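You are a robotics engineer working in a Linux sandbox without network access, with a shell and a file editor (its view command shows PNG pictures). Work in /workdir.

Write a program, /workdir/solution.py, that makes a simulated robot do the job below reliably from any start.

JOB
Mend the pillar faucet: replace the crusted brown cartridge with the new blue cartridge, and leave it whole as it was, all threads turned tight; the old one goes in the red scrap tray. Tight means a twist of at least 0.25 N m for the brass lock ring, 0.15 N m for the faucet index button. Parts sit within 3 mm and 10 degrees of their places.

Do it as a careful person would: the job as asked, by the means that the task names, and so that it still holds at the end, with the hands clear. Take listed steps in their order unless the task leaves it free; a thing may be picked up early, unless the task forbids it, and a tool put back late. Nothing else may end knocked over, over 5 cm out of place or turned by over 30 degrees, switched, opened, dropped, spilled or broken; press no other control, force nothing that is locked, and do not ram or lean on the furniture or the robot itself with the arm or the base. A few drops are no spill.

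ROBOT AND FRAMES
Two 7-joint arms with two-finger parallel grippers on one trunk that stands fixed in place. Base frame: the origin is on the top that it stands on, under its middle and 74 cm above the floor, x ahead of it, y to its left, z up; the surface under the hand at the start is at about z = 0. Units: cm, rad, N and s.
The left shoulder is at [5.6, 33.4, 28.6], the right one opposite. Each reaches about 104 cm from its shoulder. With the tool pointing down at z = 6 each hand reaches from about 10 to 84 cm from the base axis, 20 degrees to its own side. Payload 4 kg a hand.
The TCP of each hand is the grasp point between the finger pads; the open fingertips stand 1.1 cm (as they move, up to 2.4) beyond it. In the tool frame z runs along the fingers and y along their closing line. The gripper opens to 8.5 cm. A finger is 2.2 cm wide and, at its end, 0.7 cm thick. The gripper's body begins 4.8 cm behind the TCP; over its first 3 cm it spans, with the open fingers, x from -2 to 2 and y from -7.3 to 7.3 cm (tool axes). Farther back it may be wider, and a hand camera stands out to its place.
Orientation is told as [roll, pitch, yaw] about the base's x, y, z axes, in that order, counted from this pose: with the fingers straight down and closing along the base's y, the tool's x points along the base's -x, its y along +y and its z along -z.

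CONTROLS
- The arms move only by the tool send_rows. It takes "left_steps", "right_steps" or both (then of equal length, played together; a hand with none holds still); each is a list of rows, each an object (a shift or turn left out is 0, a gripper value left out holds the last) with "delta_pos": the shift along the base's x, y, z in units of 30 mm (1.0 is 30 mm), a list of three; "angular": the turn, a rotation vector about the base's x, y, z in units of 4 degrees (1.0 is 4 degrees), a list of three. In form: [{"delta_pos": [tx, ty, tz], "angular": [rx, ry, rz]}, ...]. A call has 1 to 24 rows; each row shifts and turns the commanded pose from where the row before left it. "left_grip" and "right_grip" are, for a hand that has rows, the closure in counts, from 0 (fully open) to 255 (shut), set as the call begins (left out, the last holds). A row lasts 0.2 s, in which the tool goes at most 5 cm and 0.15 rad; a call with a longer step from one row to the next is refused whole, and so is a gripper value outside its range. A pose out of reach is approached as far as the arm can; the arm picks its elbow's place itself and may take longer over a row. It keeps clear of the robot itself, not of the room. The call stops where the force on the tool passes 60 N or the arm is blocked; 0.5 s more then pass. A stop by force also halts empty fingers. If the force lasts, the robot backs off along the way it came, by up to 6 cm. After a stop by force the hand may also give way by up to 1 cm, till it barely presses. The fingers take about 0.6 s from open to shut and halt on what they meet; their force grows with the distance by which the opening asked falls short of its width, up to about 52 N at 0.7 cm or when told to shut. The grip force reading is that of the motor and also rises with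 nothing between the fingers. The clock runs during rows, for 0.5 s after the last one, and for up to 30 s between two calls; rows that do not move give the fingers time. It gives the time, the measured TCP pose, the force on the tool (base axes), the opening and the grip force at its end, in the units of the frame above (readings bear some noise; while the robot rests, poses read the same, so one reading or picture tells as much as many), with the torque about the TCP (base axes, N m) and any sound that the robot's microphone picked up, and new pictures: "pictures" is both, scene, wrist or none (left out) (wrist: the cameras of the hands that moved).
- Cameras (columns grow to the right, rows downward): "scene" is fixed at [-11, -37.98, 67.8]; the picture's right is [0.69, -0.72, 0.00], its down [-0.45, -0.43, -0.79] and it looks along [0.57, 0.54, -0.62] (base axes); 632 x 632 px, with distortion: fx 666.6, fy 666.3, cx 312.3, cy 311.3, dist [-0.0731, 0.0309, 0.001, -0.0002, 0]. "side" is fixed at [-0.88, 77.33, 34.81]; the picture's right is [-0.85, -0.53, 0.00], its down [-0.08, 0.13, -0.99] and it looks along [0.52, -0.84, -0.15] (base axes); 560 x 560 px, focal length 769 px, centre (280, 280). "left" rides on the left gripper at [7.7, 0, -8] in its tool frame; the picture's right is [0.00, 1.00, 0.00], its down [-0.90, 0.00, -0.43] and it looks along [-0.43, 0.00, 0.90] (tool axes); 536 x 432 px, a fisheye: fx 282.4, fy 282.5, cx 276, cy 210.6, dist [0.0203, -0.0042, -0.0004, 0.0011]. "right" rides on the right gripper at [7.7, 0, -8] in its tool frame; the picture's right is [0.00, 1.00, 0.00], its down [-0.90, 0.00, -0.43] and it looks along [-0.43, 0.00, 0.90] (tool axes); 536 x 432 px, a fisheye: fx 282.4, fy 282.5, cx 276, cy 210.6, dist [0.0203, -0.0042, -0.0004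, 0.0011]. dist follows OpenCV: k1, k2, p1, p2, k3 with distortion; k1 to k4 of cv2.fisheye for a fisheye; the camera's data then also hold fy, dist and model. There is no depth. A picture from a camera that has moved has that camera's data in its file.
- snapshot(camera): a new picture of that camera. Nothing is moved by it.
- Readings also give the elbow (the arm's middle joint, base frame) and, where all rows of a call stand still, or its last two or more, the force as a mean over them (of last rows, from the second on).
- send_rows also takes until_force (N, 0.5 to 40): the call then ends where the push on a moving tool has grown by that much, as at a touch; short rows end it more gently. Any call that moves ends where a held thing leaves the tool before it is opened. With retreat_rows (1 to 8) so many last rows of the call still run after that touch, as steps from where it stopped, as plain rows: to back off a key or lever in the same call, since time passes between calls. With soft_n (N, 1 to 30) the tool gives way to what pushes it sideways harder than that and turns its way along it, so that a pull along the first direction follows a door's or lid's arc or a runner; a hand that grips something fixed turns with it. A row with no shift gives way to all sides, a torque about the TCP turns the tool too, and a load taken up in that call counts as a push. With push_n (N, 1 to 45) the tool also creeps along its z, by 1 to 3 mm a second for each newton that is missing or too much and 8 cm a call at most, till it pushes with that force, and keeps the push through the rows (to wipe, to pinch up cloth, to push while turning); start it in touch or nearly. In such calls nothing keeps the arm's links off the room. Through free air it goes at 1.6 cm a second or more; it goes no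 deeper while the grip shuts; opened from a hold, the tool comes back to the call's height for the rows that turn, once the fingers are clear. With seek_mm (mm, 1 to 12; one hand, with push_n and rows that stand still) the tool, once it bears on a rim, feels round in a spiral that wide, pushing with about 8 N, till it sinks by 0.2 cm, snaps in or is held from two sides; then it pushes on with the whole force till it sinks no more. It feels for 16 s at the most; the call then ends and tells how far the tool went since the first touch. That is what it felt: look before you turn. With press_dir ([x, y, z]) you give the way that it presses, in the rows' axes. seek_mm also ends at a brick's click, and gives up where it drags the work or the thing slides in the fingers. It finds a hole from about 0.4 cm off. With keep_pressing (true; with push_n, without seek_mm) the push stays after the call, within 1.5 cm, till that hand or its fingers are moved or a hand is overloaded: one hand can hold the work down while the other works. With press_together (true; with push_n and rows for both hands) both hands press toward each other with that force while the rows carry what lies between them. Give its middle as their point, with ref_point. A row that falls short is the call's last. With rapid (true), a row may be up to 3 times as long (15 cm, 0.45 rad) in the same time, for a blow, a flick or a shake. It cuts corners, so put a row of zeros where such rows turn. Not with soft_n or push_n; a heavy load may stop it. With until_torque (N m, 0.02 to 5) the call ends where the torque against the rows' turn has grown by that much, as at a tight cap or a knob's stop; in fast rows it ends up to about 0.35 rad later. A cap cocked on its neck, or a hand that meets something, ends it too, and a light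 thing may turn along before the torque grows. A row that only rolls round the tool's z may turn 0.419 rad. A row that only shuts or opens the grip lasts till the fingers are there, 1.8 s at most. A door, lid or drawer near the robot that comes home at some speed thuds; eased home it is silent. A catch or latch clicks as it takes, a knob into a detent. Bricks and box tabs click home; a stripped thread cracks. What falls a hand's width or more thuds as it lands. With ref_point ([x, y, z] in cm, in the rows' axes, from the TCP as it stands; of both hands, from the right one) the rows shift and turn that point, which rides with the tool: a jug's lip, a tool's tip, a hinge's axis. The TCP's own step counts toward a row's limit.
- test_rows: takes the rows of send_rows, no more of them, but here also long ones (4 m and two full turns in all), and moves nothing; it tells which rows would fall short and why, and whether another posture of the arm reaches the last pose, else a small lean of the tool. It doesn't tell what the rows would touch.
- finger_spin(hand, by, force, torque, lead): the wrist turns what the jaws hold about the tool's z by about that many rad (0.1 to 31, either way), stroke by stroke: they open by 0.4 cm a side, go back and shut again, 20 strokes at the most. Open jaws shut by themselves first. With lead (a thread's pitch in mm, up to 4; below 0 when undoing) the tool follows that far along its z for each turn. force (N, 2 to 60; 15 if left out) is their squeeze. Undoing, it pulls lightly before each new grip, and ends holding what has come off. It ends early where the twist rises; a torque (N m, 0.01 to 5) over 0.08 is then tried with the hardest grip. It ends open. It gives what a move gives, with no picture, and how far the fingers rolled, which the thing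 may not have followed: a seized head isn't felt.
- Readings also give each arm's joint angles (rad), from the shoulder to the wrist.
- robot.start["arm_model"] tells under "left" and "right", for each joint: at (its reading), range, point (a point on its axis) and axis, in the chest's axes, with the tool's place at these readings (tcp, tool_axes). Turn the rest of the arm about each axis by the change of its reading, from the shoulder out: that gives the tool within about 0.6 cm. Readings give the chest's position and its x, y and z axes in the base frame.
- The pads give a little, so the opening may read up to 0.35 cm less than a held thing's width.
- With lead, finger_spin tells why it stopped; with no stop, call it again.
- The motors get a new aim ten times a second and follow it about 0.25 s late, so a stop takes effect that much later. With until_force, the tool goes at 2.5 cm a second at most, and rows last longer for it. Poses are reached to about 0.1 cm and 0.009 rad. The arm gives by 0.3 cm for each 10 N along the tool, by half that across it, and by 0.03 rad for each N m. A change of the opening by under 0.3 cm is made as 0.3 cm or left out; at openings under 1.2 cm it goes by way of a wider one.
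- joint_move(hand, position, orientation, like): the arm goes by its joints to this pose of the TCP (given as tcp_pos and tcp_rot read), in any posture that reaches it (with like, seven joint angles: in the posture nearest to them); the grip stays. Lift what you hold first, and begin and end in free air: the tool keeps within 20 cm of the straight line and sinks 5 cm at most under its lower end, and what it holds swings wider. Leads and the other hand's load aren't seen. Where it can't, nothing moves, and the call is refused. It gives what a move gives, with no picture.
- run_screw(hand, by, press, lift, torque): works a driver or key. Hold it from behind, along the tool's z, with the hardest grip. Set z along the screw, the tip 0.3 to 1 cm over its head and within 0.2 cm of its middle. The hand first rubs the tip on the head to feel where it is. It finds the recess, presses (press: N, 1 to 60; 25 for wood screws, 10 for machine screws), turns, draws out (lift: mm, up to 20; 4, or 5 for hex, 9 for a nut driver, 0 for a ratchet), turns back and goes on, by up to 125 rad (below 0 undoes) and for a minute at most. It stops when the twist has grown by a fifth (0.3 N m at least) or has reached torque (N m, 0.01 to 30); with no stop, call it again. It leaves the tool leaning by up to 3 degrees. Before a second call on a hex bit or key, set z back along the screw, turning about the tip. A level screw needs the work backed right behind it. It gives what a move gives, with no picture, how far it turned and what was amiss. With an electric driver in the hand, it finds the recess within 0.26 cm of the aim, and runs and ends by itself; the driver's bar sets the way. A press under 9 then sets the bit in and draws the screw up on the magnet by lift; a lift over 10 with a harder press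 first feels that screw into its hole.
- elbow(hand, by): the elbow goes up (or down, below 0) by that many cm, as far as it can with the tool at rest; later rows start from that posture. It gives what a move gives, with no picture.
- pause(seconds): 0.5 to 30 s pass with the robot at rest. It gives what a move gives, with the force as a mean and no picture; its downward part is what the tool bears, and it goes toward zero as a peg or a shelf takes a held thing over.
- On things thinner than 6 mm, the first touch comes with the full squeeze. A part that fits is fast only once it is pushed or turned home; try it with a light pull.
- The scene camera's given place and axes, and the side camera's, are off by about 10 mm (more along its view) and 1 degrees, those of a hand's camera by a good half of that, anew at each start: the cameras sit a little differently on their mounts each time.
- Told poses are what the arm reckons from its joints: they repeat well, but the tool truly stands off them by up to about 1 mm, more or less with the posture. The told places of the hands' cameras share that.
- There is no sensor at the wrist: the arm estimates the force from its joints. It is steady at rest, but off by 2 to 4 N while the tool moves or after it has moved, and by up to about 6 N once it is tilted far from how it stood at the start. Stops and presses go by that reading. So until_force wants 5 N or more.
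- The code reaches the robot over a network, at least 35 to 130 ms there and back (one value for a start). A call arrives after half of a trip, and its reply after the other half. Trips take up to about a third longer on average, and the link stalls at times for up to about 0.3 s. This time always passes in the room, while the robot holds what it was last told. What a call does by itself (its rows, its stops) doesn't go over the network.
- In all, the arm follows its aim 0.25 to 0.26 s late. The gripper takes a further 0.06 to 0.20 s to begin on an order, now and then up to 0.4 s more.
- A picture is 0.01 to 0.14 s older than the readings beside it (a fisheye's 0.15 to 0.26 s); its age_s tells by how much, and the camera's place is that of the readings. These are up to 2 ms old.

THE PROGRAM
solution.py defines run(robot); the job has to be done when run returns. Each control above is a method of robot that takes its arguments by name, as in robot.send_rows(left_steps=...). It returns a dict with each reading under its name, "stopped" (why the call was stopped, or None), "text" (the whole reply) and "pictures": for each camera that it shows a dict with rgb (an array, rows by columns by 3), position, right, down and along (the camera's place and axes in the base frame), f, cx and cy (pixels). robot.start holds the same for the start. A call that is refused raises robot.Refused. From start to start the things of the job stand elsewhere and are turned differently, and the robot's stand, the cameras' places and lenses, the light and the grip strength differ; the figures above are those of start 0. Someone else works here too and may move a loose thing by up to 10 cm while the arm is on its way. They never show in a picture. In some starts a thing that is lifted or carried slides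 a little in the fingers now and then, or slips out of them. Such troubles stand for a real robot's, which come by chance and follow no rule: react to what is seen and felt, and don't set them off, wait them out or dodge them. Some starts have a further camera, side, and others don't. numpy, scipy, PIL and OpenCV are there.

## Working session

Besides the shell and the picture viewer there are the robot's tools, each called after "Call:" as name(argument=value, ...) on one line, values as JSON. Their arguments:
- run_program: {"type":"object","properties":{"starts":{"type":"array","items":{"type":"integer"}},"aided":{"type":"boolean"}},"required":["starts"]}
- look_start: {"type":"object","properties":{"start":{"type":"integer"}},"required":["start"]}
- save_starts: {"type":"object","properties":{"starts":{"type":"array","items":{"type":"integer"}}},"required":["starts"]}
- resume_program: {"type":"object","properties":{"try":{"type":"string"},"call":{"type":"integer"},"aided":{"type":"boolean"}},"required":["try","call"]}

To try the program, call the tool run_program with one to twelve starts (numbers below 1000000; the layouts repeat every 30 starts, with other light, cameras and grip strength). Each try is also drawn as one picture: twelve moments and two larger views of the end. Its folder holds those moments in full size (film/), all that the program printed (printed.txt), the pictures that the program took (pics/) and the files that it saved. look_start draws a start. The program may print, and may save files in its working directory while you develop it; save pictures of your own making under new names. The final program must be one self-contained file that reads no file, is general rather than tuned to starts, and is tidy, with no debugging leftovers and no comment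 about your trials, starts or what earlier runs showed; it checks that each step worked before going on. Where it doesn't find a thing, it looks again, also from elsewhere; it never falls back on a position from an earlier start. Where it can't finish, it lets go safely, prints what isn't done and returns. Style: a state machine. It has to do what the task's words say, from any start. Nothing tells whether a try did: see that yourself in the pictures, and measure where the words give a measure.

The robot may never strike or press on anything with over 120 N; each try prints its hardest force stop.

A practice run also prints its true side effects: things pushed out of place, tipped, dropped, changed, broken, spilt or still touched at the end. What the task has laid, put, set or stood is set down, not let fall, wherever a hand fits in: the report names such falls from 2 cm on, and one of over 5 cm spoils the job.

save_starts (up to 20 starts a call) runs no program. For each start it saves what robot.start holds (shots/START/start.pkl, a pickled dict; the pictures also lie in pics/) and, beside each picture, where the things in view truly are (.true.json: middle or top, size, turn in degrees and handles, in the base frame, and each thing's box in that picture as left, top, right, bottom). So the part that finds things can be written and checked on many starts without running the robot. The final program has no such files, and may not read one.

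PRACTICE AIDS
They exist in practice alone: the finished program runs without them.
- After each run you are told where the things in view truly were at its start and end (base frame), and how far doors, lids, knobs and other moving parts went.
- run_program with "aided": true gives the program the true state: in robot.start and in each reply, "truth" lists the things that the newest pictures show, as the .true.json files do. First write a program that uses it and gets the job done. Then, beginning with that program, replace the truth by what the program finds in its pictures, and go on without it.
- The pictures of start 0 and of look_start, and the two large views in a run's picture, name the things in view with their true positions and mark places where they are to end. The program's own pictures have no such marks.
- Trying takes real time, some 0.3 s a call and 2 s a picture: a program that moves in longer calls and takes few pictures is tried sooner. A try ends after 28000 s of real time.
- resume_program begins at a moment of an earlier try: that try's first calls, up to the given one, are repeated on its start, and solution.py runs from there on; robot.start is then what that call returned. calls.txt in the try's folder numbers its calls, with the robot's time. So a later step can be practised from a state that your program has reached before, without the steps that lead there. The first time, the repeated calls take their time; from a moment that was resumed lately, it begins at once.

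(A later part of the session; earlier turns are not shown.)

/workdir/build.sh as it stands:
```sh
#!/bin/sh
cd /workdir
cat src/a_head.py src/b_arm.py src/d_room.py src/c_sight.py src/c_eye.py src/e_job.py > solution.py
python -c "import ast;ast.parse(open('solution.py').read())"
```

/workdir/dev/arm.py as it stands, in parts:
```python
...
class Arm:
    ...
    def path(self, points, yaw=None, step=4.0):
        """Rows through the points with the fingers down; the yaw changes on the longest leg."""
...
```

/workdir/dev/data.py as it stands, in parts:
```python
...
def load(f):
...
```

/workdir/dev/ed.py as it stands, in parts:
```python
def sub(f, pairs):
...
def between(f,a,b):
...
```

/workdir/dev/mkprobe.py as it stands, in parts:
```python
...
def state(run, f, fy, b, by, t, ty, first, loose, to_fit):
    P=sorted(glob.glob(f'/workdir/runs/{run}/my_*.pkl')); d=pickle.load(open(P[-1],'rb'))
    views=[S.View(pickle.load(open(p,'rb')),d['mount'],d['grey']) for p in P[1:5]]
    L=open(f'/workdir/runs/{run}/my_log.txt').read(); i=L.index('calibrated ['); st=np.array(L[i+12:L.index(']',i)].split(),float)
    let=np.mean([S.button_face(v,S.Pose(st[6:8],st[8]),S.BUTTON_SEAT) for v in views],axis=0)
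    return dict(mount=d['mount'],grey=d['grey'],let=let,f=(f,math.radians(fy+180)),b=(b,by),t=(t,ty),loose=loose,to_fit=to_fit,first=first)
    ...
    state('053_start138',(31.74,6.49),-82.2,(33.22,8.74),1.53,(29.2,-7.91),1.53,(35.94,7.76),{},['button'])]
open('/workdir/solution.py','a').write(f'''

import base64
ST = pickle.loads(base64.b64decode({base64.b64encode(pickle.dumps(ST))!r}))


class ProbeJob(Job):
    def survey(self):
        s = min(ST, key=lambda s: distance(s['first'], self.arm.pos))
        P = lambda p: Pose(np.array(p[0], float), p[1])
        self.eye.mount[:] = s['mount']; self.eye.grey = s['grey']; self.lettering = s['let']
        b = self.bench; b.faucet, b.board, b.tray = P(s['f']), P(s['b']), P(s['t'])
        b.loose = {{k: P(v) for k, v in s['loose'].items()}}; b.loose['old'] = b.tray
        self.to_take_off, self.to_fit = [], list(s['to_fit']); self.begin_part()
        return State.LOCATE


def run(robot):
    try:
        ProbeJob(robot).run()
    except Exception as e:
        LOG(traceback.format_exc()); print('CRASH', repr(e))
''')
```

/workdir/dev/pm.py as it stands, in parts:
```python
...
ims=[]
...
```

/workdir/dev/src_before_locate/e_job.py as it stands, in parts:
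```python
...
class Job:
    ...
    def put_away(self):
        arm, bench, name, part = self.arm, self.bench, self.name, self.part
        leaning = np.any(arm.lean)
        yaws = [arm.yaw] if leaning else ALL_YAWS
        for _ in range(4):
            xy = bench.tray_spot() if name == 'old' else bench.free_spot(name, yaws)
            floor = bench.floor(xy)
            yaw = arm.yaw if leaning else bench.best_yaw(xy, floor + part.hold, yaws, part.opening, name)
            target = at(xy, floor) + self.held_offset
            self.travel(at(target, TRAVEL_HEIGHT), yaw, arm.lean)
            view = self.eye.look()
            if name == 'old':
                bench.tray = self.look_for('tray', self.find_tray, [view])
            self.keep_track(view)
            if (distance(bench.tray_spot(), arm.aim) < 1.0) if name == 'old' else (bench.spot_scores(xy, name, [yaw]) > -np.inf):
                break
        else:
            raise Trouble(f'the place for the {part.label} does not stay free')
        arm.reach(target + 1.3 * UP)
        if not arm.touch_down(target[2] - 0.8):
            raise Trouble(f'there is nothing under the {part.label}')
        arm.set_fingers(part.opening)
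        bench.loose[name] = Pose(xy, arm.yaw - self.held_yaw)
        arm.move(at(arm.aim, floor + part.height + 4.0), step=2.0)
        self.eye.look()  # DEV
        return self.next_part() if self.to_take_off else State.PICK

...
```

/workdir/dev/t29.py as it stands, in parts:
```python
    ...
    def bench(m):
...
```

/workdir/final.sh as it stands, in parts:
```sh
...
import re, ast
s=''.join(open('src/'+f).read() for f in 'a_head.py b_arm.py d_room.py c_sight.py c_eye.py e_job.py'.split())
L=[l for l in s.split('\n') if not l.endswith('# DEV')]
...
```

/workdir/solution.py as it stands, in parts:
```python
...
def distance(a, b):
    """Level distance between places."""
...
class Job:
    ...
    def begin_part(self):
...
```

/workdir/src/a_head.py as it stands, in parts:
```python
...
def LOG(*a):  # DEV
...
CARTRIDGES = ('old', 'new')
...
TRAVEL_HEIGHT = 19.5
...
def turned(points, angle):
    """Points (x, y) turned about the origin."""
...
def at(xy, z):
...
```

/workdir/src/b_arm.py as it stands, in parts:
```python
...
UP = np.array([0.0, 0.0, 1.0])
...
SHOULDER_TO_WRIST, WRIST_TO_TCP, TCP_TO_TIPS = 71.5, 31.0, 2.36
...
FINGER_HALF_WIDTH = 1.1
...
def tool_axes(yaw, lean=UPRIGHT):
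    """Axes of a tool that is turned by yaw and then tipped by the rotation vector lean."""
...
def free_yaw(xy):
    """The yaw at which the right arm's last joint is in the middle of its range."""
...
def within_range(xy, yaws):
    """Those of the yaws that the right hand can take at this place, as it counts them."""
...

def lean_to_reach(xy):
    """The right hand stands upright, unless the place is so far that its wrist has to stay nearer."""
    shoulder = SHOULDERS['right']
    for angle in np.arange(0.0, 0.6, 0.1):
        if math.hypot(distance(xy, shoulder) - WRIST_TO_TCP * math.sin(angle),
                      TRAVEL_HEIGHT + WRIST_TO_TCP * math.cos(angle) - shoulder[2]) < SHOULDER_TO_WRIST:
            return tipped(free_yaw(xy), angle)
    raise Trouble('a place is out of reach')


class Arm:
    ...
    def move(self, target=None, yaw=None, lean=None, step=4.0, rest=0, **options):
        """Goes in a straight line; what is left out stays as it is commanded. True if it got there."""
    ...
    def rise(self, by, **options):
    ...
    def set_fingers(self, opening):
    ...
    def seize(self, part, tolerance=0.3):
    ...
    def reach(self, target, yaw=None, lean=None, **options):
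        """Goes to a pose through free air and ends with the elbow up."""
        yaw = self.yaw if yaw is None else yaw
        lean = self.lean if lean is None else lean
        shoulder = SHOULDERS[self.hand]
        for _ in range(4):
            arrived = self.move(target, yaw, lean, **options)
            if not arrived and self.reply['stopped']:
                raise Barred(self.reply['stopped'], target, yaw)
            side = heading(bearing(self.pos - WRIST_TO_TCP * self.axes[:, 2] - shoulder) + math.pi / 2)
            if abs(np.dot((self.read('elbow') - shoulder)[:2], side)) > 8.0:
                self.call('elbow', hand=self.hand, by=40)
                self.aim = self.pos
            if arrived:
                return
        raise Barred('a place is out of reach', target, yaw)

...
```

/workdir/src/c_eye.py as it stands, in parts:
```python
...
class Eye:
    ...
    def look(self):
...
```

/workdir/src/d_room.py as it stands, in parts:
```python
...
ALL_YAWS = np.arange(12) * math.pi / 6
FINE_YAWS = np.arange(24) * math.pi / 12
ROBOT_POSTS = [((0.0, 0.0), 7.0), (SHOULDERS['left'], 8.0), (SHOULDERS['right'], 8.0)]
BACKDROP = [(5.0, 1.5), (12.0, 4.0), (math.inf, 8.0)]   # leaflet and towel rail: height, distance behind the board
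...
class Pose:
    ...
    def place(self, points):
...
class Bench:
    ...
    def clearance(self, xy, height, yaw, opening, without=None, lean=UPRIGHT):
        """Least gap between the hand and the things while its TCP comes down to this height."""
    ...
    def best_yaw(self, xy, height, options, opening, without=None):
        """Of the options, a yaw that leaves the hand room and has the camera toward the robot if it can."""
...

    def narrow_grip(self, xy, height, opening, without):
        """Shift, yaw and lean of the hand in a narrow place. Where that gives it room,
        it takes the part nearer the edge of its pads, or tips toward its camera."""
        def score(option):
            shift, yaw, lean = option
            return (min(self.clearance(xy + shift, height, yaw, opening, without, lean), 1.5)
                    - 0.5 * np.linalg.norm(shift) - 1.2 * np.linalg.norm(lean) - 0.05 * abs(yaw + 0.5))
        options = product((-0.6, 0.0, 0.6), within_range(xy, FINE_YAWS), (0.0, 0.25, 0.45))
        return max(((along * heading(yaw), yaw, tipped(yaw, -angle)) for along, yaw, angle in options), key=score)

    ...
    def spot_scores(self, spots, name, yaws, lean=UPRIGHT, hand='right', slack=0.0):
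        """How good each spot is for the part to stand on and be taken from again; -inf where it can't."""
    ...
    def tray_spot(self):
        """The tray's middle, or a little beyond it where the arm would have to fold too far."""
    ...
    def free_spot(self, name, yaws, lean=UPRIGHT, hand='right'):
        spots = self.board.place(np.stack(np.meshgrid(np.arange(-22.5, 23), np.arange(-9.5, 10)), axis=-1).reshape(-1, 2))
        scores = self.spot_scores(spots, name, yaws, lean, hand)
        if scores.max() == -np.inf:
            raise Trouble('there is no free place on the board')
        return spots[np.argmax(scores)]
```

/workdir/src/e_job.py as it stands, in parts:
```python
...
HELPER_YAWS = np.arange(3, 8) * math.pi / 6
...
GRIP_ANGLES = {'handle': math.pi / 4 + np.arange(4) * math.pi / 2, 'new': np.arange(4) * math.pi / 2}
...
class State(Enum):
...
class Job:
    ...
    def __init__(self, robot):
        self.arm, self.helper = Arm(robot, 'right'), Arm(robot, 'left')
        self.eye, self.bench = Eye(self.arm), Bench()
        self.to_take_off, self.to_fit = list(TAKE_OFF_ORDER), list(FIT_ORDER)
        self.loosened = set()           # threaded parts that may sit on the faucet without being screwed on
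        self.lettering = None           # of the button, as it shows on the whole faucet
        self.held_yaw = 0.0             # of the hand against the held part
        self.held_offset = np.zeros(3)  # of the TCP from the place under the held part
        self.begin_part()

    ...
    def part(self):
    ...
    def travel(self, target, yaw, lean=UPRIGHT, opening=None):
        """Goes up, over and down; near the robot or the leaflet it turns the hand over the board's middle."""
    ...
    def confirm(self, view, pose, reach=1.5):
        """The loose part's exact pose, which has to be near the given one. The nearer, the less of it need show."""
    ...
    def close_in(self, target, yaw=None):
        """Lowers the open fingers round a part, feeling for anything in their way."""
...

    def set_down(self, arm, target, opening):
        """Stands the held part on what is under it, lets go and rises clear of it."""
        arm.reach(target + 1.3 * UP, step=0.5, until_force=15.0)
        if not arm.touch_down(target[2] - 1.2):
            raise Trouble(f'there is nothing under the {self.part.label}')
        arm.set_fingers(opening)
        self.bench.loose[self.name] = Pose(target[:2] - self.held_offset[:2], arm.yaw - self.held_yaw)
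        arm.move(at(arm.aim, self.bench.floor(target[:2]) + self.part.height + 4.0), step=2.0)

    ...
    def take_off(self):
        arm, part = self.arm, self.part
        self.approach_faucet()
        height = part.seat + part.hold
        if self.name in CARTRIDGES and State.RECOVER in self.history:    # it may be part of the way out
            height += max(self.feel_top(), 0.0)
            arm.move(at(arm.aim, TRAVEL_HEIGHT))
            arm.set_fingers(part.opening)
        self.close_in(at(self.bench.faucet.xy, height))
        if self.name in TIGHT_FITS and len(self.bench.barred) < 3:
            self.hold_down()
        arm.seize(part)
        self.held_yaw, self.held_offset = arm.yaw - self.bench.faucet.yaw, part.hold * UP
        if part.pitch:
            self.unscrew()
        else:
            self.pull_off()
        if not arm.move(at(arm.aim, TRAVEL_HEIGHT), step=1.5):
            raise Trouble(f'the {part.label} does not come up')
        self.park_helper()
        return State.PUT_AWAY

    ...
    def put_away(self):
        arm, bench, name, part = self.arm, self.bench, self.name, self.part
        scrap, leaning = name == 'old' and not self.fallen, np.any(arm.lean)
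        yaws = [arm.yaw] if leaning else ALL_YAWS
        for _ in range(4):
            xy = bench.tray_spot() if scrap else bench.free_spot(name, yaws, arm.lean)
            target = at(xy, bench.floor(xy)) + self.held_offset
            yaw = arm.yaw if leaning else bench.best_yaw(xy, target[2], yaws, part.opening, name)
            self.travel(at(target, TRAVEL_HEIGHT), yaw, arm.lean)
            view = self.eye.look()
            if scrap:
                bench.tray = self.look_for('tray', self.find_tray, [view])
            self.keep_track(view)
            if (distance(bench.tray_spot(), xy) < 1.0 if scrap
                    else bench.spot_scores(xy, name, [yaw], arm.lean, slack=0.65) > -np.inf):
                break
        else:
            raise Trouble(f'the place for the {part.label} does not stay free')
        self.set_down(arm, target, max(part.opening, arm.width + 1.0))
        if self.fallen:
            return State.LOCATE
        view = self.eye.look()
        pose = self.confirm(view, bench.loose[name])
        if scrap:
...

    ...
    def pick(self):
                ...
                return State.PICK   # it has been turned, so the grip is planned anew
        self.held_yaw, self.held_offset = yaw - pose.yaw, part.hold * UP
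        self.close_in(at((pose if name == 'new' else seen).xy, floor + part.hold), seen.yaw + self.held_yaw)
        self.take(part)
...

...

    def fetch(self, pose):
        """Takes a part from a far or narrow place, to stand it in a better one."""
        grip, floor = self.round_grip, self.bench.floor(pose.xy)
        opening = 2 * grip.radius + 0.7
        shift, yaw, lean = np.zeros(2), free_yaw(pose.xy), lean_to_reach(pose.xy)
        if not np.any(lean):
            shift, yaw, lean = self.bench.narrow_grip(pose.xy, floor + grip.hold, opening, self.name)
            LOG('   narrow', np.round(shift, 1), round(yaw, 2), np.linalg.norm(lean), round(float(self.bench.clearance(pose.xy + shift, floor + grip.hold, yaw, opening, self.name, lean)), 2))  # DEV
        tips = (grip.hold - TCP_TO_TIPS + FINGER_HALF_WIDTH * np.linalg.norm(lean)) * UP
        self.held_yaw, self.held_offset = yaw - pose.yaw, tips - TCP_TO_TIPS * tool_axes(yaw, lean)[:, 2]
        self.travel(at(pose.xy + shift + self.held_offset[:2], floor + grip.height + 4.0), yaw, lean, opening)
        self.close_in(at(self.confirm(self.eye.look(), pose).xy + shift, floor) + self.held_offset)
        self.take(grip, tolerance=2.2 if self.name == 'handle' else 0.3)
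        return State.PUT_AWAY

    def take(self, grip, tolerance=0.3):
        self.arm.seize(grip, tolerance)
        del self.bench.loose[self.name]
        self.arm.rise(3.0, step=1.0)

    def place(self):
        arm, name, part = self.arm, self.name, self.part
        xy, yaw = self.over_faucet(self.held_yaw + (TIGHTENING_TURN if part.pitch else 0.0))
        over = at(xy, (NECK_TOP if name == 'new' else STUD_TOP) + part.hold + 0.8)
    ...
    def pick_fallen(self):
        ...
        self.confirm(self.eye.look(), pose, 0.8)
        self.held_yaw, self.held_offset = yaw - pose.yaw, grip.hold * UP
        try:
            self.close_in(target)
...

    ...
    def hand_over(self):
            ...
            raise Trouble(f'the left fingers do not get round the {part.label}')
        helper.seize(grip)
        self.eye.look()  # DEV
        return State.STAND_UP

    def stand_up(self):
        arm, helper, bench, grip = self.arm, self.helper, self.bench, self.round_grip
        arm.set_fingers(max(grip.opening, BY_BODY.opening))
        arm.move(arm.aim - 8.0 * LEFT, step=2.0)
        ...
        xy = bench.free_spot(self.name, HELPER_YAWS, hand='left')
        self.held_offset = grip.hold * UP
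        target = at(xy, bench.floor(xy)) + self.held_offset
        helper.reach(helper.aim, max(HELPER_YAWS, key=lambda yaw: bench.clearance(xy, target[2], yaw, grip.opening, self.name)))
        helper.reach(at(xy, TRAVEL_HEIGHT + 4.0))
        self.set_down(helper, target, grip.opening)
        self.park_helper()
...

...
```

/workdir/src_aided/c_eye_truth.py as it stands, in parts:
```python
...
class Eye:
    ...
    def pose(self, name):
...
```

View /workdir/v/f121.png

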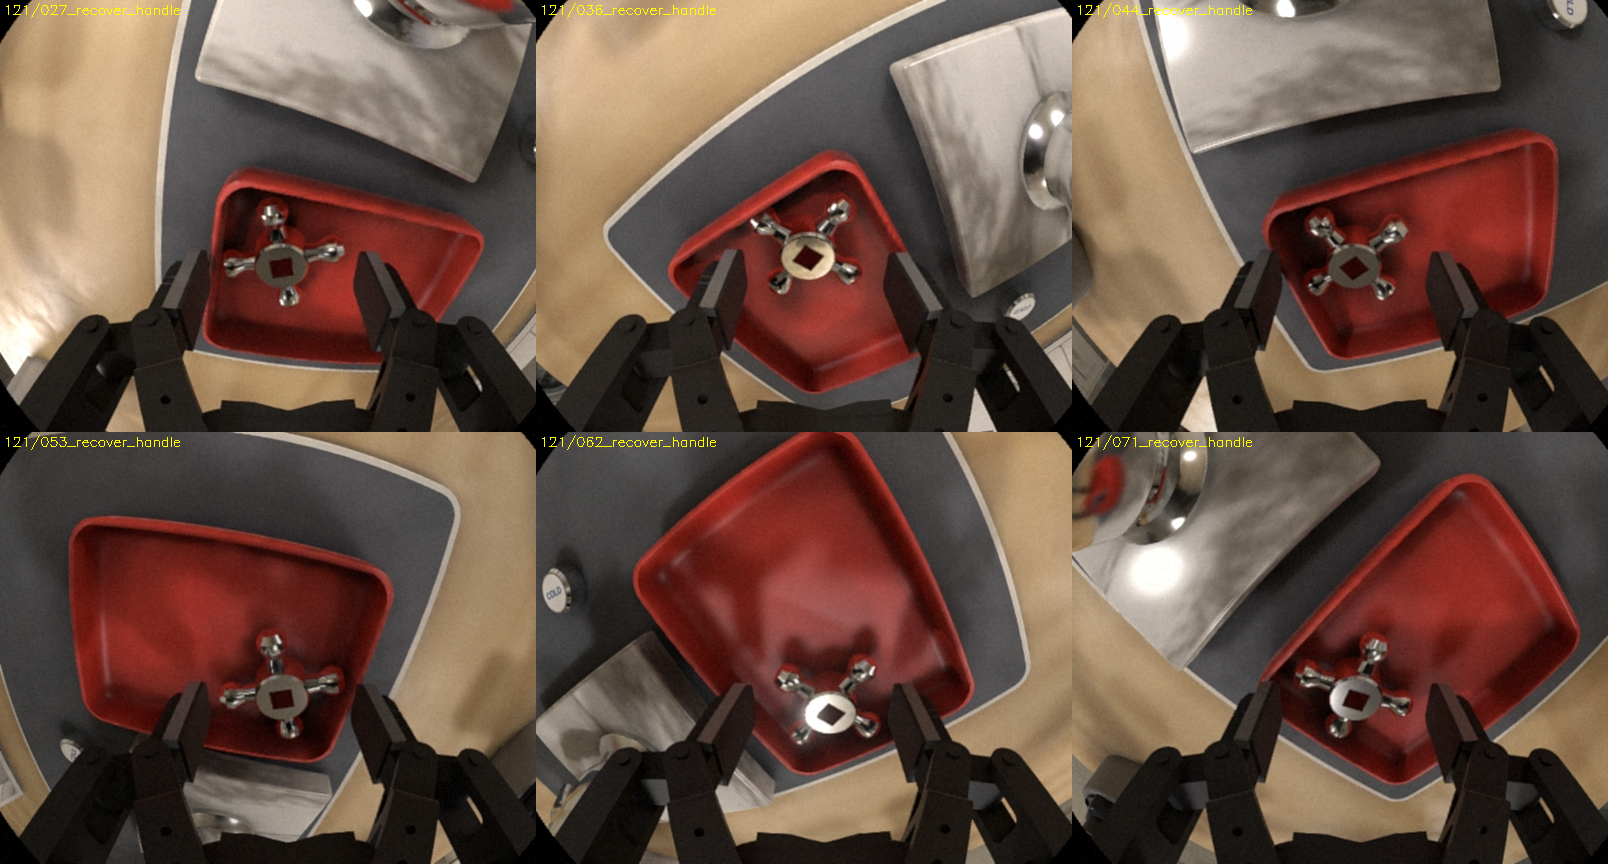

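```bash
cd /workdir && grep -n "held_offset\|FINGER_HALF" src/*.py | cut -c1-170; python3 - <<'E'
import sys; sys.path.insert(0,'dev')
from ed import *
sub('b_arm.py',[('''def lean_to_reach(xy):''','''def grip_offset(grip, yaw, lean):
    """Of the TCP from the place under a part that the hand holds so."""
    tips = (grip.hold - TCP_TO_TIPS + FINGER_HALF_WIDTH * np.linalg.norm(lean)) * UP
    return tips - TCP_TO_TIPS * tool_axes(yaw, lean)[:, 2]


def lean_to_reach(xy):''')])
sub('d_room.py',[
("def narrow_grip(self, xy, height, opening, without):","def narrow_grip(self, xy, height, yaws, opening, without):"),
("within_range(xy, FINE_YAWS), (0.0, 0.25, 0.45))","within_range(xy, yaws), (0.0, 0.25, 0.45))"),
("""        spots = self.board.place(np.stack(np.meshgrid(np.arange(-22.5, 23), np.arange(-9.5, 10)), axis=-1).reshape(-1, 2))
        scores""","""        spots = self.board.place(BOARD_SPOTS)
        scores"""),
("""        return spots[np.argmax(scores)]""","""        return spots[np.argmax(scores)]

    def swing_for_room(self, name, yaw, lean):
        \"\"\"Yaw and lean of a leaning hand, turned about the vertical by as little as it takes for a spot to suit it.\"\"\"
        for turn in sorted(ALL_YAWS - math.pi, key=abs):
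            swung = at(turned(lean[:2], turn), 0.0)
            if self.spot_scores(self.board.place(BOARD_SPOTS), name, [yaw + turn], swung).max() > -np.inf:
                return yaw + turn, swung
        return yaw, lean"""),
("""ROBOT_POSTS = [""","""BOARD_SPOTS = np.array([(x, y) for y in np.arange(-9.5, 10) for x in np.arange(-22.5, 23)])
ROBOT_POSTS = ["""),
])
old=between('e_job.py','    def fetch(self, pose):','    def place(self):')
sub('e_job.py',[(old,'''    def fetch(self, pose):
        """Takes a part from a far or narrow place, to stand it in a better one."""
        name, grip, floor = self.name, self.round_grip, self.bench.floor(pose.xy)
        shift, yaw, lean, opening = np.zeros(2), free_yaw(pose.xy), lean_to_reach(pose.xy), grip.opening
        if not np.any(lean):
            yaws = pose.yaw + GRIP_ANGLES[name] if name == 'handle' else FINE_YAWS
            opening = grip.opening if name in CARTRIDGES else grip.width + 0.9
            shift, yaw, lean = self.bench.narrow_grip(pose.xy, floor + grip.hold, yaws, opening, name)
            LOG('   narrow', np.round(shift, 1), round(yaw, 2), np.linalg.norm(lean), round(float(self.bench.clearance(pose.xy + shift, floor + grip.hold, yaw, opening, self.name, lean)), 2))  # DEV
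        offset = at(shift, 0.0) + grip_offset(grip, yaw, lean)
        self.held_yaw = yaw - pose.yaw
        self.travel(at(pose.xy + offset[:2], floor + grip.height + 4.0), yaw, lean, opening)
        self.close_in(at(self.confirm(self.eye.look(), pose).xy, floor) + offset)
        self.take(grip, tolerance=2.2 if name == 'handle' else 0.3)
        return State.PUT_AWAY

    def take(self, grip, tolerance=0.3):
        self.arm.seize(grip, tolerance)
        self.grip = grip
        del self.bench.loose[self.name]
        self.arm.rise(3.0, step=1.0)

'''),
("""        self.held_offset = np.zeros(3)  # of the TCP from the place under the held part
""","""        self.grip = None                # how the part is held
"""),
("""    def set_down(self, arm, target, opening):
        \"\"\"Stands the held part on what is under it, lets go and rises clear of it.\"\"\"
""","""    def set_down(self, arm, xy, opening):
        \"\"\"Stands the held part at the place under it, lets go and rises clear of it.\"\"\"
        floor = self.bench.floor(xy)
        target = at(xy, floor) + grip_offset(self.grip, arm.yaw, arm.lean)
"""),
("Pose(target[:2] - self.held_offset[:2], arm.yaw - self.held_yaw)","Pose(xy, arm.yaw - self.held_yaw)"),
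("arm.move(at(arm.aim, self.bench.floor(target[:2]) + self.part.height + 4.0), step=2.0)","arm.move(at(arm.aim, floor + self.part.height + 4.0), step=2.0)"),
("self.held_yaw, self.held_offset = arm.yaw - self.bench.faucet.yaw, part.hold * UP","self.held_yaw, self.grip = arm.yaw - self.bench.faucet.yaw, part"),
("""        yaws = [arm.yaw] if leaning else ALL_YAWS
        for _ in range(4):
            xy = bench.tray_spot() if scrap else bench.free_spot(name, yaws, arm.lean)
            target = at(xy, bench.floor(xy)) + self.held_offset
            yaw = arm.yaw if leaning else bench.best_yaw(xy, target[2], yaws, part.opening, name)
            self.travel(at(target, TRAVEL_HEIGHT), yaw, arm.lean)
""","""        for _ in range(4):
            yaw, lean = bench.swing_for_room(name, arm.yaw, arm.lean) if leaning and not scrap else (arm.yaw, arm.lean)
            yaws = [yaw] if leaning else ALL_YAWS
            xy = bench.tray_spot() if scrap else bench.free_spot(name, yaws, lean)
            if within_range(xy, yaws):
                yaw = bench.best_yaw(xy, bench.floor(xy) + self.grip.hold, yaws, part.opening, name)
            self.travel(at(xy + grip_offset(self.grip, yaw, lean)[:2], TRAVEL_HEIGHT), yaw, lean)
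"""),
("else bench.spot_scores(xy, name, [yaw], arm.lean, slack=0.65)","else bench.spot_scores(xy, name, [yaw], lean, slack=0.65)"),
("self.set_down(arm, target, max(part.opening, arm.width + 1.0))","self.set_down(arm, xy, max(part.opening, arm.width + 1.0))"),
("""        self.held_yaw, self.held_offset = yaw - pose.yaw, part.hold * UP
""","""        self.held_yaw = yaw - pose.yaw
"""),
("""        self.held_yaw, self.held_offset = yaw - pose.yaw, grip.hold * UP
""","""        self.held_yaw = yaw - pose.yaw
"""),
("""        helper.seize(grip)
""","""        helper.seize(grip)
        self.grip = grip
"""),
("""        arm, helper, bench, grip = self.arm, self.helper, self.bench, self.round_grip
        arm.set_fingers(max""","""        arm, helper, bench, grip = self.arm, self.helper, self.bench, self.grip
        arm.set_fingers(max"""),
("""        self.held_offset = grip.hold * UP
        target = at(xy, bench.floor(xy)) + self.held_offset
        helper.reach(helper.aim, max(HELPER_YAWS, key=lambda yaw: bench.clearance(xy, target[2], yaw, grip.opening, self.name)))
""","""        height = bench.floor(xy) + grip.hold
        helper.reach(helper.aim, max(HELPER_YAWS, key=lambda yaw: bench.clearance(xy, height, yaw, grip.opening, self.name)))
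"""),
("self.set_down(helper, target, grip.opening)","self.set_down(helper, xy, grip.opening)"),
])
E
./final.sh; grep -n "held_offset" src/*.py; grep -n "self.grip\b" src/e_job.py | cut -c1-140
grep -n "DROP shroud" runs/058_start143/my_log.txt; grep -n "== put_away_shroud" runs/058_start143/my_log.txt | head -3; sed -n 468,490p runs/058_start143/my_log.txt | grep -v find | cut -c1-130;  grep -m3 "find board\|seen new\|find new" runs/058_start143/my_log.txt; awk '$2>450 && $2<472' runs/058_start143/calls.txt | tr '\n' ';'; echo; grep -A4 "PUT_AWAY handle test drop" runs/058_start121/my_log.txt | cut -c1-130; grep "   faucet\|find tray\|find board\|   seen" runs/058_start121/my_log.txt | head -16
```

```text
src/b_arm.py:13:FINGER_HALF_WIDTH = 1.1
src/e_job.py:48:        self.held_offset = np.zeros(3)  # of the TCP from the place under the held part
src/e_job.py:210:        self.bench.loose[self.name] = Pose(target[:2] - self.held_offset[:2], arm.yaw - self.held_yaw)
src/e_job.py:259:        self.held_yaw, self.held_offset = arm.yaw - self.bench.faucet.yaw, part.hold * UP
src/e_job.py:325:            target = at(xy, bench.floor(xy)) + self.held_offset
src/e_job.py:376:        self.held_yaw, self.held_offset = yaw - pose.yaw, part.hold * UP
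src/e_job.py:405:        tips = (grip.hold - TCP_TO_TIPS + FINGER_HALF_WIDTH * np.linalg.norm(lean)) * UP
src/e_job.py:406:        self.held_yaw, self.held_offset = yaw - pose.yaw, tips - TCP_TO_TIPS * tool_axes(yaw, lean)[:, 2]
src/e_job.py:407:        self.travel(at(pose.xy + shift + self.held_offset[:2], floor + grip.height + 4.0), yaw, lean, opening)
src/e_job.py:408:        self.close_in(at(self.confirm(self.eye.look(), pose).xy + shift, floor) + self.held_offset)
src/e_job.py:591:        self.held_yaw, self.held_offset = yaw - pose.yaw, grip.hold * UP
src/e_job.py:642:        self.held_offset = grip.hold * UP
src/e_job.py:643:        target = at(xy, bench.floor(xy)) + self.held_offset
used once: ['__add__', '__neg__', 'fasten', 'finish', 'give_up', 'hand_over', 'locate', 'pick', 'pick_fallen', 'put_away', 'recover', 'stand_up', 'survey', 'take_off']
undefined: ['refusal']
1519 lines, longest 128 over 130: 0
48:        self.grip = None                # how the part is held
207:        target = at(xy, floor) + grip_offset(self.grip, arm.yaw, arm.lean)
261:        self.held_yaw, self.grip = arm.yaw - self.bench.faucet.yaw, part
329:                yaw = bench.best_yaw(xy, bench.floor(xy) + self.grip.hold, yaws, part.opening, name)
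330:            self.travel(at(xy + grip_offset(self.grip, yaw, lean)[:2], TRAVEL_HEIGHT), yaw, lean)
418:        self.grip = grip
637:        self.grip = grip
642:        arm, helper, bench, grip = self.arm, self.helper, self.bench, self.grip
410:DROP shroud [28.03221717 18.96030446] -1.0501793767586705
409:== put_away_shroud
486:== put_away_shroud
494:== put_away_shroud
   seen shroud [28.06 19.08] -180.0
   narrow [-0. -0.] -2.09 0.45 0.53
[450.2] r n=15 d=[0.46 0.95 0.0] w=-1.52 o=5.8: p=[28.46 19.65 19.75] rot=[0.0 -0.417 -2.093] F=[-0.1 -1.4 -0.8] Tz=-0.07 w=5.72 g
[451.0] r n=24 d=[-0.0 -0.0 -11.7] w=-0.00 o=None: p=[28.46 19.66 19.79] rot=[0.0 -0.417 -2.091] F=[-0.2 -1.4 -0.9] Tz=-0.07 w=5.7
     | right hand out of reach, approached as far as the arm can: row 1 (row 1: joint 6 at its end (1 is at the shoulder); short b
[456.4] r n=24 d=[0.12 0.31 -11.99] w=-0.00 o=None: p=[28.48 19.89 7.71] rot=[-0.003 -0.443 -2.096] F=[-0.6 -0.4 -0.3] Tz=-0.09 w=
[457.5] r n=3 d=[0.0 0.0 0.0] w=0.00 o=None: p=[28.47 19.92 7.8] rot=[-0.003 -0.443 -2.096] F=[-0.6 -0.4 -0.2] Tz=-0.1 w=5.72 gf=0
   look 48
   seen shroud [28.17 19.12] -180.0
[458.3] r n=1 d=[0.11 0.04 0.0] w=-0.00 o=None: p=[28.6 19.93 7.76] rot=[-0.003 -0.443 -2.096] F=[-0.5 -0.8 1.1] Tz=-0.08 w=5.72 g
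[460.3] r n=7 d=[0.0 0.0 -3.19] w=-0.00 o=None: p=[28.61 19.92 4.56] rot=[-0.003 -0.443 -2.096] F=[-0.3 -0.4 1.0] Tz=-0.01 w=5.72 
[461.2] r n=2 d=[0.05 0.06 0.04] w=0.00 o=None: p=[28.59 20.05 4.49] rot=[0.005 -0.454 -2.1] F=[0.0 -1.3 -0.4] Tz=-0.08 w=5.72 gf=
[462.2] r n=2 d=[0.06 -0.03 0.08] w=0.00 o=None: p=[28.69 20.01 4.64] rot=[0.005 -0.454 -2.1] F=[-0.6 -0.8 -0.5] Tz=-0.15 w=5.72 g
[463.6] r n=4 d=[0.0 0.0 -1.2] w=0.00 o=None: p=[28.7 19.99 3.43] rot=[0.005 -0.454 -2.1] F=[0.5 -0.5 0.0] Tz=-0.01 w=5.72 gf=0.0 
[465.2] r n=1 d=[0.0 0.0 0.0] w=0.00 o=0.0: p=[28.69 20.01 3.45] rot=[0.005 -0.454 -2.1] F=[0.2 -1.0 0.2] Tz=-0.03 w=5.0 gf=38.2 j
[466.4] r n=3 d=[0.0 0.0 3.0] w=0.00 o=None: p=[28.76 20.04 6.47] rot=[0.005 -0.454 -2.098] F=[-0.2 -0.5 -1.0] Tz=-0.03 w=5.0 gf=3
== put_away_shroud
!! PUT_AWAY shroud there is no free place on the board
== recover_shroud
[467.5] r n=3 d=[0.0 0.0 0.0] w=0.00 o=None: p=[28.72 20.05 6.41] rot=[0.005 -0.454 -2.1] F=[0.2 -0.3 -0.7] Tz=-0.04 w=5.0 gf=37.8
   look 49
     find board [33.31  8.62] 1.55 fit 0.68 
     find new [21.06 22.26] 0.0 fit 0.81 
     find new [22.01 21.55] -0.0 fit 0.68 
287 450.2 s send_rows;288 451.0 s send_rows;289 456.4 s send_rows;290 457.5 s send_rows;291 457.6 s snapshot;292 458.3 s send_rows;293 460.3 s send_rows;294 461.2 s send_rows;295 462.2 s send_rows;296 463.6 s send_rows;297 465.2 s send_rows;298 466.4 s send_rows;299 467.5 s send_rows;300 467.6 s snapshot;301 470.1 s send_rows;302 471.2 s send_rows;303 471.3 s snapshot;
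!! PUT_AWAY handle test drop
== recover_handle
[225.9] r n=3 d=[0.0 0.0 0.0] w=0.00 o=None: p=[25.98 -3.76 6.21] rot=[-0.002 0.005 -0.52] F=[1.2 -2.0 0.8] Tz=0.02 w=4.51 gf=0.0 
   look 18
     T cross handle [26.0, -4.0, 2.1] -64.0 tilt 0
     find board [32.24 11.97] 1.61 fit 0.78 
     find tray [29.18 -4.87] -1.55 fit 0.90 
   faucet [27.29  8.87] -92.7
     find tray [29.51 -4.91] -1.53 fit 0.75 
     find tray [29.08 -4.92] -1.53 fit 0.83 
   seen button [22.85  1.11] -180.0
   seen button [22.87  1.15] -180.0
     find tray [29.78 -4.96] -1.59 fit 0.54 NO
   seen button [38.33  6.05] -255.0
   faucet [27.32  8.84] -92.7
     find tray [29.18 -4.96] -1.53 fit 0.75 
     find tray [29.31 -4.96] -1.53 fit 0.90 
   seen handle [26.06 -4.  ] -155.3
   seen handle [26.09 -3.94] -154.0
     find tray [29.2  -5.12] -1.53 fit 0.91 
   seen handle [26.06 -3.97] -154.6
```

```bash
cd /workdir && awk '$2>224 && $2<228' runs/058_start121/calls.txt | tr '\n' ';'; cat > dev/mkprobe2.py <<'E'
import sys, pickle, glob, math, base64; sys.path.insert(0,'/workdir')
import numpy as np
def state(run, f, fy, b, by, t, ty, first, loose, off, held):
    d=pickle.load(open(sorted(glob.glob(f'/workdir/runs/{run}/my_*.pkl'))[-1],'rb'))
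    return dict(mount=d['mount'],grey=d['grey'],f=(f,math.radians(fy+180)),b=(b,by),t=(t,ty),loose=loose,off=off,first=first,held=held)
ST=[state('058_start143',(32.45,5.21),-88.4,(33.31,8.62),1.55,(29.65,-8.54),1.6,(28.76,20.04),{'button':((42.27,-4.2),0),'handle':((32.88,21.72),0),'new':((21.06,22.26),0)},['shroud','ring','old'],True),
    state('058_start121',(27.32,8.84),-92.7,(32.24,11.97),1.61,(29.18,-4.96),-1.53,(25.98,-3.76),{'button':((38.33,6.05),0),'new':((22.7,31.0),0)},['handle','shroud','ring','old'],False)]
open('/workdir/solution.py','a').write(f'''

import base64
ST = pickle.loads(base64.b64decode({base64.b64encode(pickle.dumps(ST))!r}))


class ProbeJob(Job):
    def survey(self):
        s = min(ST, key=lambda s: distance(s['first'], self.arm.pos))
        P = lambda p: Pose(np.array(p[0], float), p[1])
        self.eye.mount[:] = s['mount']; self.eye.grey = s['grey']
        b = self.bench; b.faucet, b.board, b.tray = P(s['f']), P(s['b']), P(s['t'])
        b.loose = {{k: P(v) for k, v in s['loose'].items()}}
        self.to_take_off = list(s['off']); self.begin_part()
        if s['held']:
            self.grip = self.part; self.arm.held_width = self.arm.width
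        return State.PUT_AWAY if s['held'] else State.LOCATE

    def take_off(self):
        return State.FINISH


def run(robot):
    try:
        ProbeJob(robot).run()
    except Exception as e:
        LOG(traceback.format_exc()); print('CRASH', repr(e))
''')
E
./build.sh && python3 dev/mkprobe2.py
```

```text
135 224.7 s send_rows;136 225.9 s send_rows;137 226.0 s snapshot;138 227.0 s send_rows;
```

Call:
resume_program(try="058_start143", call=298, aided=true)

```text
start 143: the program ran to its end; ended at 502 s after 24 calls; force stops 0; side effects: none; picture: runs/059_start143/film.png
truly, at the start (base frame, cm): pillar faucet on its stone block middle [32.3, 7.3, 5.4], turned -89.0 degrees; new blue cartridge middle [21.1, 22.4, 4.8], turned -101.0 degrees; cross handle middle [32.3, 5.3, 12.8], turned -89.0 degrees; faucet bell shroud middle [32.3, 5.3, 10.3], turned -89.0 degrees; faucet index button middle [32.3, 5.3, 14.4], turned -89.0 degrees; red scrap tray top [29.4, -8.5, 1.2], turned -91.0 degrees; red scrap tray middle [29.4, -8.5, 2.0], turned -91.0 degrees; faucet leaflet middle [59.4, 6.1, 13.3], turned -91.0 degrees; grey work board middle [33.2, 8.4, 0.4], turned -91.0 degrees; left sliding door middle [80.0, 17.0, 29.5], slid to 51.9 (shut 0.0, open 51.9)
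truly, at the end (base frame, cm): pillar faucet on its stone block middle [32.4, 7.2, 5.4], turned -89.0 degrees; new blue cartridge middle [21.1, 22.4, 4.8], turned -101.0 degrees; cross handle middle [32.8, 21.8, 1.7], turned -106.0 degrees; brass lock ring middle [32.4, 5.2, 9.9], turned -89.0 degrees; faucet bell shroud middle [41.4, -14.0, 2.3], turned -47.0 degrees; faucet index button middle [42.2, -4.1, 1.5], turned 143.0 degrees; crusted brown cartridge middle [32.4, 5.2, 10.7], turned -89.0 degrees; red scrap tray top [29.5, -8.9, 1.2], turned -89.0 degrees; grey work board middle [33.3, 8.4, 0.4], turned -91.0 degrees; red scrap tray middle [29.5, -8.9, 2.0], turned -89.0 degrees; faucet leaflet middle [59.4, 6.1, 13.3], turned -91.0 degrees
truly, parts that move: left sliding door slides from 0 (shut) to 519 (open) mm: 519 at the start, 519 to 519 on the way, 519 at the end
!! PUT_AWAY shroud a place is out of reach
```

```bash
cd /workdir && grep -v "find " runs/059_start143/my_log.txt | sed 's/ Tz.*j7/ j7/' | cut -c1-200 | head -60
```

```text
== survey_button
== put_away_shroud
[468.2] r n=4 d=[0.0 0.0 13.03] w=-0.00 o=None: p=[28.77 19.94 17.45] rot=[-0.001 -0.433 -2.098] F=[-0.5 -1.0 -1.5] j7=-0.087 e=[22 3 44]
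     | right hand out of reach, approached as far as the arm can: row 4 (row 4: joint 6 at its end (1 is at the shoulder); short by 2.1 cm and 0.017 rad)
[469.1] r n=1 d=[-0.02 0.09 2.05] w=0.00 o=None: p=[28.7 19.85 17.72] rot=[-0.003 -0.433 -2.098] F=[0.5 -1.4 -2.0] j7=-0.12 e=[23 2 44]
     | right hand out of reach, approached as far as the arm can: row 1 (row 1: joint 6 at its end (1 is at the shoulder); short by 1.7 cm and 0.017 rad)
[469.8] r n=1 d=[0.05 0.18 1.78] w=0.00 o=None: p=[28.62 19.78 18.02] rot=[-0.001 -0.433 -2.098] F=[0.8 -1.4 -2.2] j7=-0.12 e=[23 2 44]
     | right hand out of reach, approached as far as the arm can: row 1 (row 1: joint 6 at its end (1 is at the shoulder); short by 1.5 cm and 0.017 rad)
[470.6] r n=1 d=[0.13 0.25 1.48] w=0.00 o=None: p=[28.65 19.65 18.33] rot=[-0.001 -0.433 -2.098] F=[0.4 0.5 -2.4] j7=-0.119 e=[23 2 45]
     | right hand out of reach, approached as far as the arm can: row 1 (row 1: joint 6 at its end (1 is at the shoulder); short by 1.3 cm and 0.017 rad)
!! PUT_AWAY shroud a place is out of reach
== recover_shroud
[471.8] r n=3 d=[0.0 0.0 0.0] w=0.00 o=None: p=[28.64 19.65 18.3] rot=[-0.001 -0.433 -2.098] F=[0.5 0.5 -2.3] j7=-0.119 e=[23 2 45]
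   look 0
     T pillar faucet on its stone block [32.4, 7.2, 5.4] -89.0 tilt 0
     T new blue cartridge [21.1, 22.4, 4.8] -101.0 tilt 0
     T cross handle [32.8, 21.8, 1.7] -106.0 tilt 0
     T brass lock ring [32.4, 5.2, 9.9] -89.0 tilt 0
     T faucet bell shroud [28.0, 18.8, 17.1] -108.0 tilt 1
     T faucet index button [42.2, -4.1, 1.5] 143.0 tilt 0
     T crusted brown cartridge [32.4, 5.2, 10.7] -89.0 tilt 0
     T grey work board [33.3, 8.4, 0.4] -91.0 tilt 0
     T red scrap tray [29.5, -8.9, 2.0] -89.0 tilt 0
     T faucet leaflet [59.4, 6.1, 13.3] -91.0 tilt 0
[473.6] r n=1 d=[0.0 0.0 1.17] w=0.00 o=None: p=[28.52 19.56 19.56] rot=[0.0 -0.422 -2.086] F=[-1.0 -0.1 -1.6] j7=-0.136 e=[23 1 46]
== put_away_shroud
[474.4] r n=3 d=[4.79 -10.94 -0.06] w=-0.00 o=None: p=[28.51 19.56 19.54] rot=[0.0 -0.422 -2.084] F=[-1.0 0.0 -1.5] j7=-0.136 e=[23 1 46]
     | right hand out of reach, approached as far as the arm can: row 1 (row 1: joint 6 at its end (1 is at the shoulder); short by 3.9 cm and 0.035 rad)
[475.8] r n=3 d=[4.8 -10.94 -0.04] w=-0.00 o=None: p=[33.29 8.5 19.53] rot=[0.002 -0.42 -2.089] F=[-0.6 0.2 -0.7] j7=-0.028 e=[26 -8 56]
[478.6] r n=11 d=[0.0 0.0 0.0] w=1.05 o=None: p=[33.3 8.59 19.52] rot=[0.004 -0.417 -1.042] F=[-1.2 0.5 -1.0] j7=0.67 e=[22 -9 60]
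[481.1] r n=6 d=[7.54 -21.84 -0.0] w=-0.00 o=None: p=[40.9 -13.19 19.54] rot=[0.002 -0.417 -1.044] F=[-0.1 -0.5 -0.7] j7=0.904 e=[21 -24 67]
[483.0] r n=3 d=[0.0 0.0 0.0] w=0.00 o=None: p=[40.9 -13.19 19.55] rot=[0.002 -0.417 -1.044] F=[-0.2 -0.6 -1.0] j7=0.904 e=[21 -24 67]
   look 1
     T faucet bell shroud [41.4, -14.1, 18.3] -47.0 tilt 2
[488.5] r n=24 d=[0.0 0.0 -11.83] w=-0.00 o=None: p=[40.92 -13.25 7.76] rot=[0.002 -0.419 -1.044] F=[-0.3 -0.2 0.9] j7=0.675 e=[26 -18 62]
[490.2] r n=6 d=[0.0 0.0 -2.96] w=0.00 o=None: p=[40.82 -13.29 4.8] rot=[0.002 -0.419 -1.044] F=[-0.8 -0.8 -0.4] j7=0.613 e=[28 -16 60]
[492.7] r n=13 d=[0.0 0.0 -2.5] w=-0.00 o=None: p=[40.86 -13.16 3.59] rot=[0.002 -0.419 -1.044] F=[-1.1 -0.4 1.4] j7=0.586 e=[28 -15 60]
     | stopped in row 9 (right hand): the force on the tool changed by as much as was asked; the commanded pose now lies on the row's line, as far along as t
[493.7] r n=1 d=[0.0 0.0 0.0] w=0.00 o=6.8: p=[40.93 -13.23 3.58] rot=[0.002 -0.419 -1.046] F=[-0.5 -0.5 0.3] j7=0.588 e=[28 -16 60]
[494.8] r n=3 d=[0.0 0.0 4.21] w=-0.00 o=None: p=[40.85 -13.27 7.77] rot=[0.002 -0.417 -1.043] F=[-0.9 0.0 -1.7] j7=0.672 e=[26 -18 62]
[496.0] r n=3 d=[0.0 0.0 0.0] w=0.00 o=None: p=[40.85 -13.26 7.78] rot=[0.002 -0.419 -1.046] F=[-1.0 0.0 -1.8] j7=0.672 e=[27 -18 62]
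   look 2
     T faucet bell shroud [41.4, -14.0, 2.3] -47.0 tilt 0
   seen shroud [ 41.41 -14.04] -239.5
== take_off_ring
== finish_ring
[498.0] r n=6 d=[0.0 0.0 22.2] w=-0.00 o=None: p=[40.86 -13.31 29.96] rot=[0.002 -0.417 -1.045] F=[-0.2 -0.9 -0.6] j7=1.07 e=[17 -27 69]
[500.3] r n=9 d=[-8.4 18.43 0.0] w=0.72 o=8.5: p=[32.42 5.22 29.97] rot=[-0.002 0.002 -0.3] F=[-1.4 -1.6 -0.9] j7=1.646 e=[22 -24 67]
[501.5] r n=3 d=[0.0 0.0 0.0] w=0.00 o=None: p=[32.44 5.19 30.0] rot=[0.0 0.002 -0.302] F=[-1.4 -1.4 -1.0] j7=1.646 e=[22 -24 66]
   look 3
```

Call:
resume_program(try="058_start121", call=138, aided=true)

```text
start 121: the program ran to its end; ended at 705 s after 326 calls; force stops 0; side effects: none; picture: runs/060_start121/film.png
truly, at the start (base frame, cm): pillar faucet on its stone block middle [27.2, 10.9, 5.4], turned -92.0 degrees; new blue cartridge middle [22.6, 31.0, 4.8], turned 138.0 degrees; cross handle middle [27.2, 8.9, 12.8], turned -92.0 degrees; faucet bell shroud middle [27.2, 8.9, 10.3], turned -92.0 degrees; faucet index button middle [27.2, 8.9, 14.4], turned -92.0 degrees; red scrap tray top [29.5, -5.0, 1.2], turned -87.0 degrees; red scrap tray middle [29.5, -5.0, 2.0], turned -87.0 degrees; left sliding door middle [80.0, 17.0, 29.5], slid to 51.9 (shut 0.0, open 51.9); faucet leaflet middle [61.5, 2.4, 13.3], turned -89.0 degrees; grey work board middle [32.0, 12.1, 0.4], turned -87.0 degrees
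truly, at the end (base frame, cm): pillar faucet on its stone block middle [27.3, 10.9, 5.4], turned -92.0 degrees; new blue cartridge middle [22.6, 31.0, 4.8], turned 138.0 degrees; cross handle middle [40.6, 13.9, 1.7], turned -75.0 degrees; faucet bell shroud middle [27.2, 8.9, 10.3], turned -92.0 degrees; faucet index button middle [38.3, 6.1, 1.5], turned -107.0 degrees; crusted brown cartridge middle [27.2, 8.9, 10.7], turned -92.0 degrees; red scrap tray top [29.3, -2.7, 1.2], turned -92.0 degrees; grey work board middle [32.0, 12.1, 0.4], turned -87.0 degrees; red scrap tray middle [29.3, -2.7, 2.0], turned -92.0 degrees; faucet leaflet middle [61.5, 2.4, 13.3], turned -89.0 degrees
truly, parts that move: left sliding door slides from 0 (shut) to 519 (open) mm: 519 at the start, 519 to 519 on the way, 519 at the end
!! PICK handle the fingers do not get round the cross h
!! PICK handle the fingers do not get round the cross h
!! PICK handle the fingers do not get round the cross h
!! PICK handle the fingers do not get round the cross h
!! PICK handle the fingers do not get round the cross h
!! PICK handle the fingers do not get round the cross h
```

```bash
cd /workdir; grep "   narrow\|!!\|   seen\|located\| T red\| T cross" runs/060_start121/my_log.txt | cut -c1-110; python3 dev/pm.py v/f121.png 3 1.0 $(ls runs/060_start121/my_*recover_handle* | sed -n '1,3p')
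```

```text
     T cross handle [26.0, -4.0, 2.1] -64.0 tilt 0
     T red scrap tray [29.4, -5.1, 2.0] -87.0 tilt 0
   located handle [26.07 -3.97] 25
   seen handle [26.05 -4.01] -156.3
   narrow [ 0. -0.] -0.37 0.0 0.15
   seen handle [26.06 -3.95] -155.7
!! PICK handle the fingers do not get round the cross handle
     T cross handle [26.0, -3.3, 2.1] -65.0 tilt 0
     T red scrap tray [29.4, -4.5, 2.0] -88.0 tilt 0
   located handle [26.08 -3.35] 24
   seen handle [26.07 -3.35] -155.1
   narrow [-0.  0.] -3.49 0.0 0.1
   seen handle [26.12 -3.3 ] -156.5
!! PICK handle the fingers do not get round the cross handle
     T cross handle [26.0, -2.7, 2.1] -67.0 tilt 0
     T red scrap tray [29.4, -4.0, 2.0] -90.0 tilt 0
   located handle [26.04 -2.75] 22
   seen handle [26.07 -2.78] -157.1
   narrow [-0. -0.] -1.96 0.0 -0.82
   seen handle [26.1  -2.71] -157.8
!! PICK handle the fingers do not get round the cross handle
   located handle [26.08 -2.73] 21
   seen handle [26.12 -2.74] -156.8
   narrow [-0.6  0.2] -0.38 0.0 -1.48
   seen handle [26.1  -2.74] -158.4
!! PICK handle the fingers do not get round the cross handle
     T cross handle [26.0, -2.0, 2.1] -70.0 tilt 0
     T red scrap tray [29.3, -3.4, 2.0] -93.0 tilt 0
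   located handle [26.06 -2.02] 19
   seen handle [26.07 -2.06] -161.3
   narrow [-0.5  0.3] -3.6 0.0 -1.38
   seen handle [26.15 -2.04] -160.9
!! PICK handle the fingers do not get round the cross handle
     T cross handle [26.0, -1.5, 2.1] -72.0 tilt 0
     T red scrap tray [29.2, -3.0, 2.0] -94.0 tilt 0
   located handle [26.04 -1.52] 17
   seen handle [26.04 -1.54] -160.6
   narrow [-0. -0.] -2.02 0.0 -1.83
   seen handle [26.06 -1.46] -163.1
!! PICK handle the fingers do not get round the cross handle
   located handle [26.11 -1.54] 17
   seen handle [26.16 -1.54] -161.9
   narrow [ 0. -0.] -0.47 0.0 -1.84
   seen handle [26.14 -1.55] -162.9
     T cross handle [40.6, 13.9, 17.8] -75.0 tilt 0
     T red scrap tray [29.3, -2.7, 2.0] -92.0 tilt 0
     T cross handle [40.6, 13.9, 1.7] -75.0 tilt 0
   seen handle [40.71 13.85] -165.3
```

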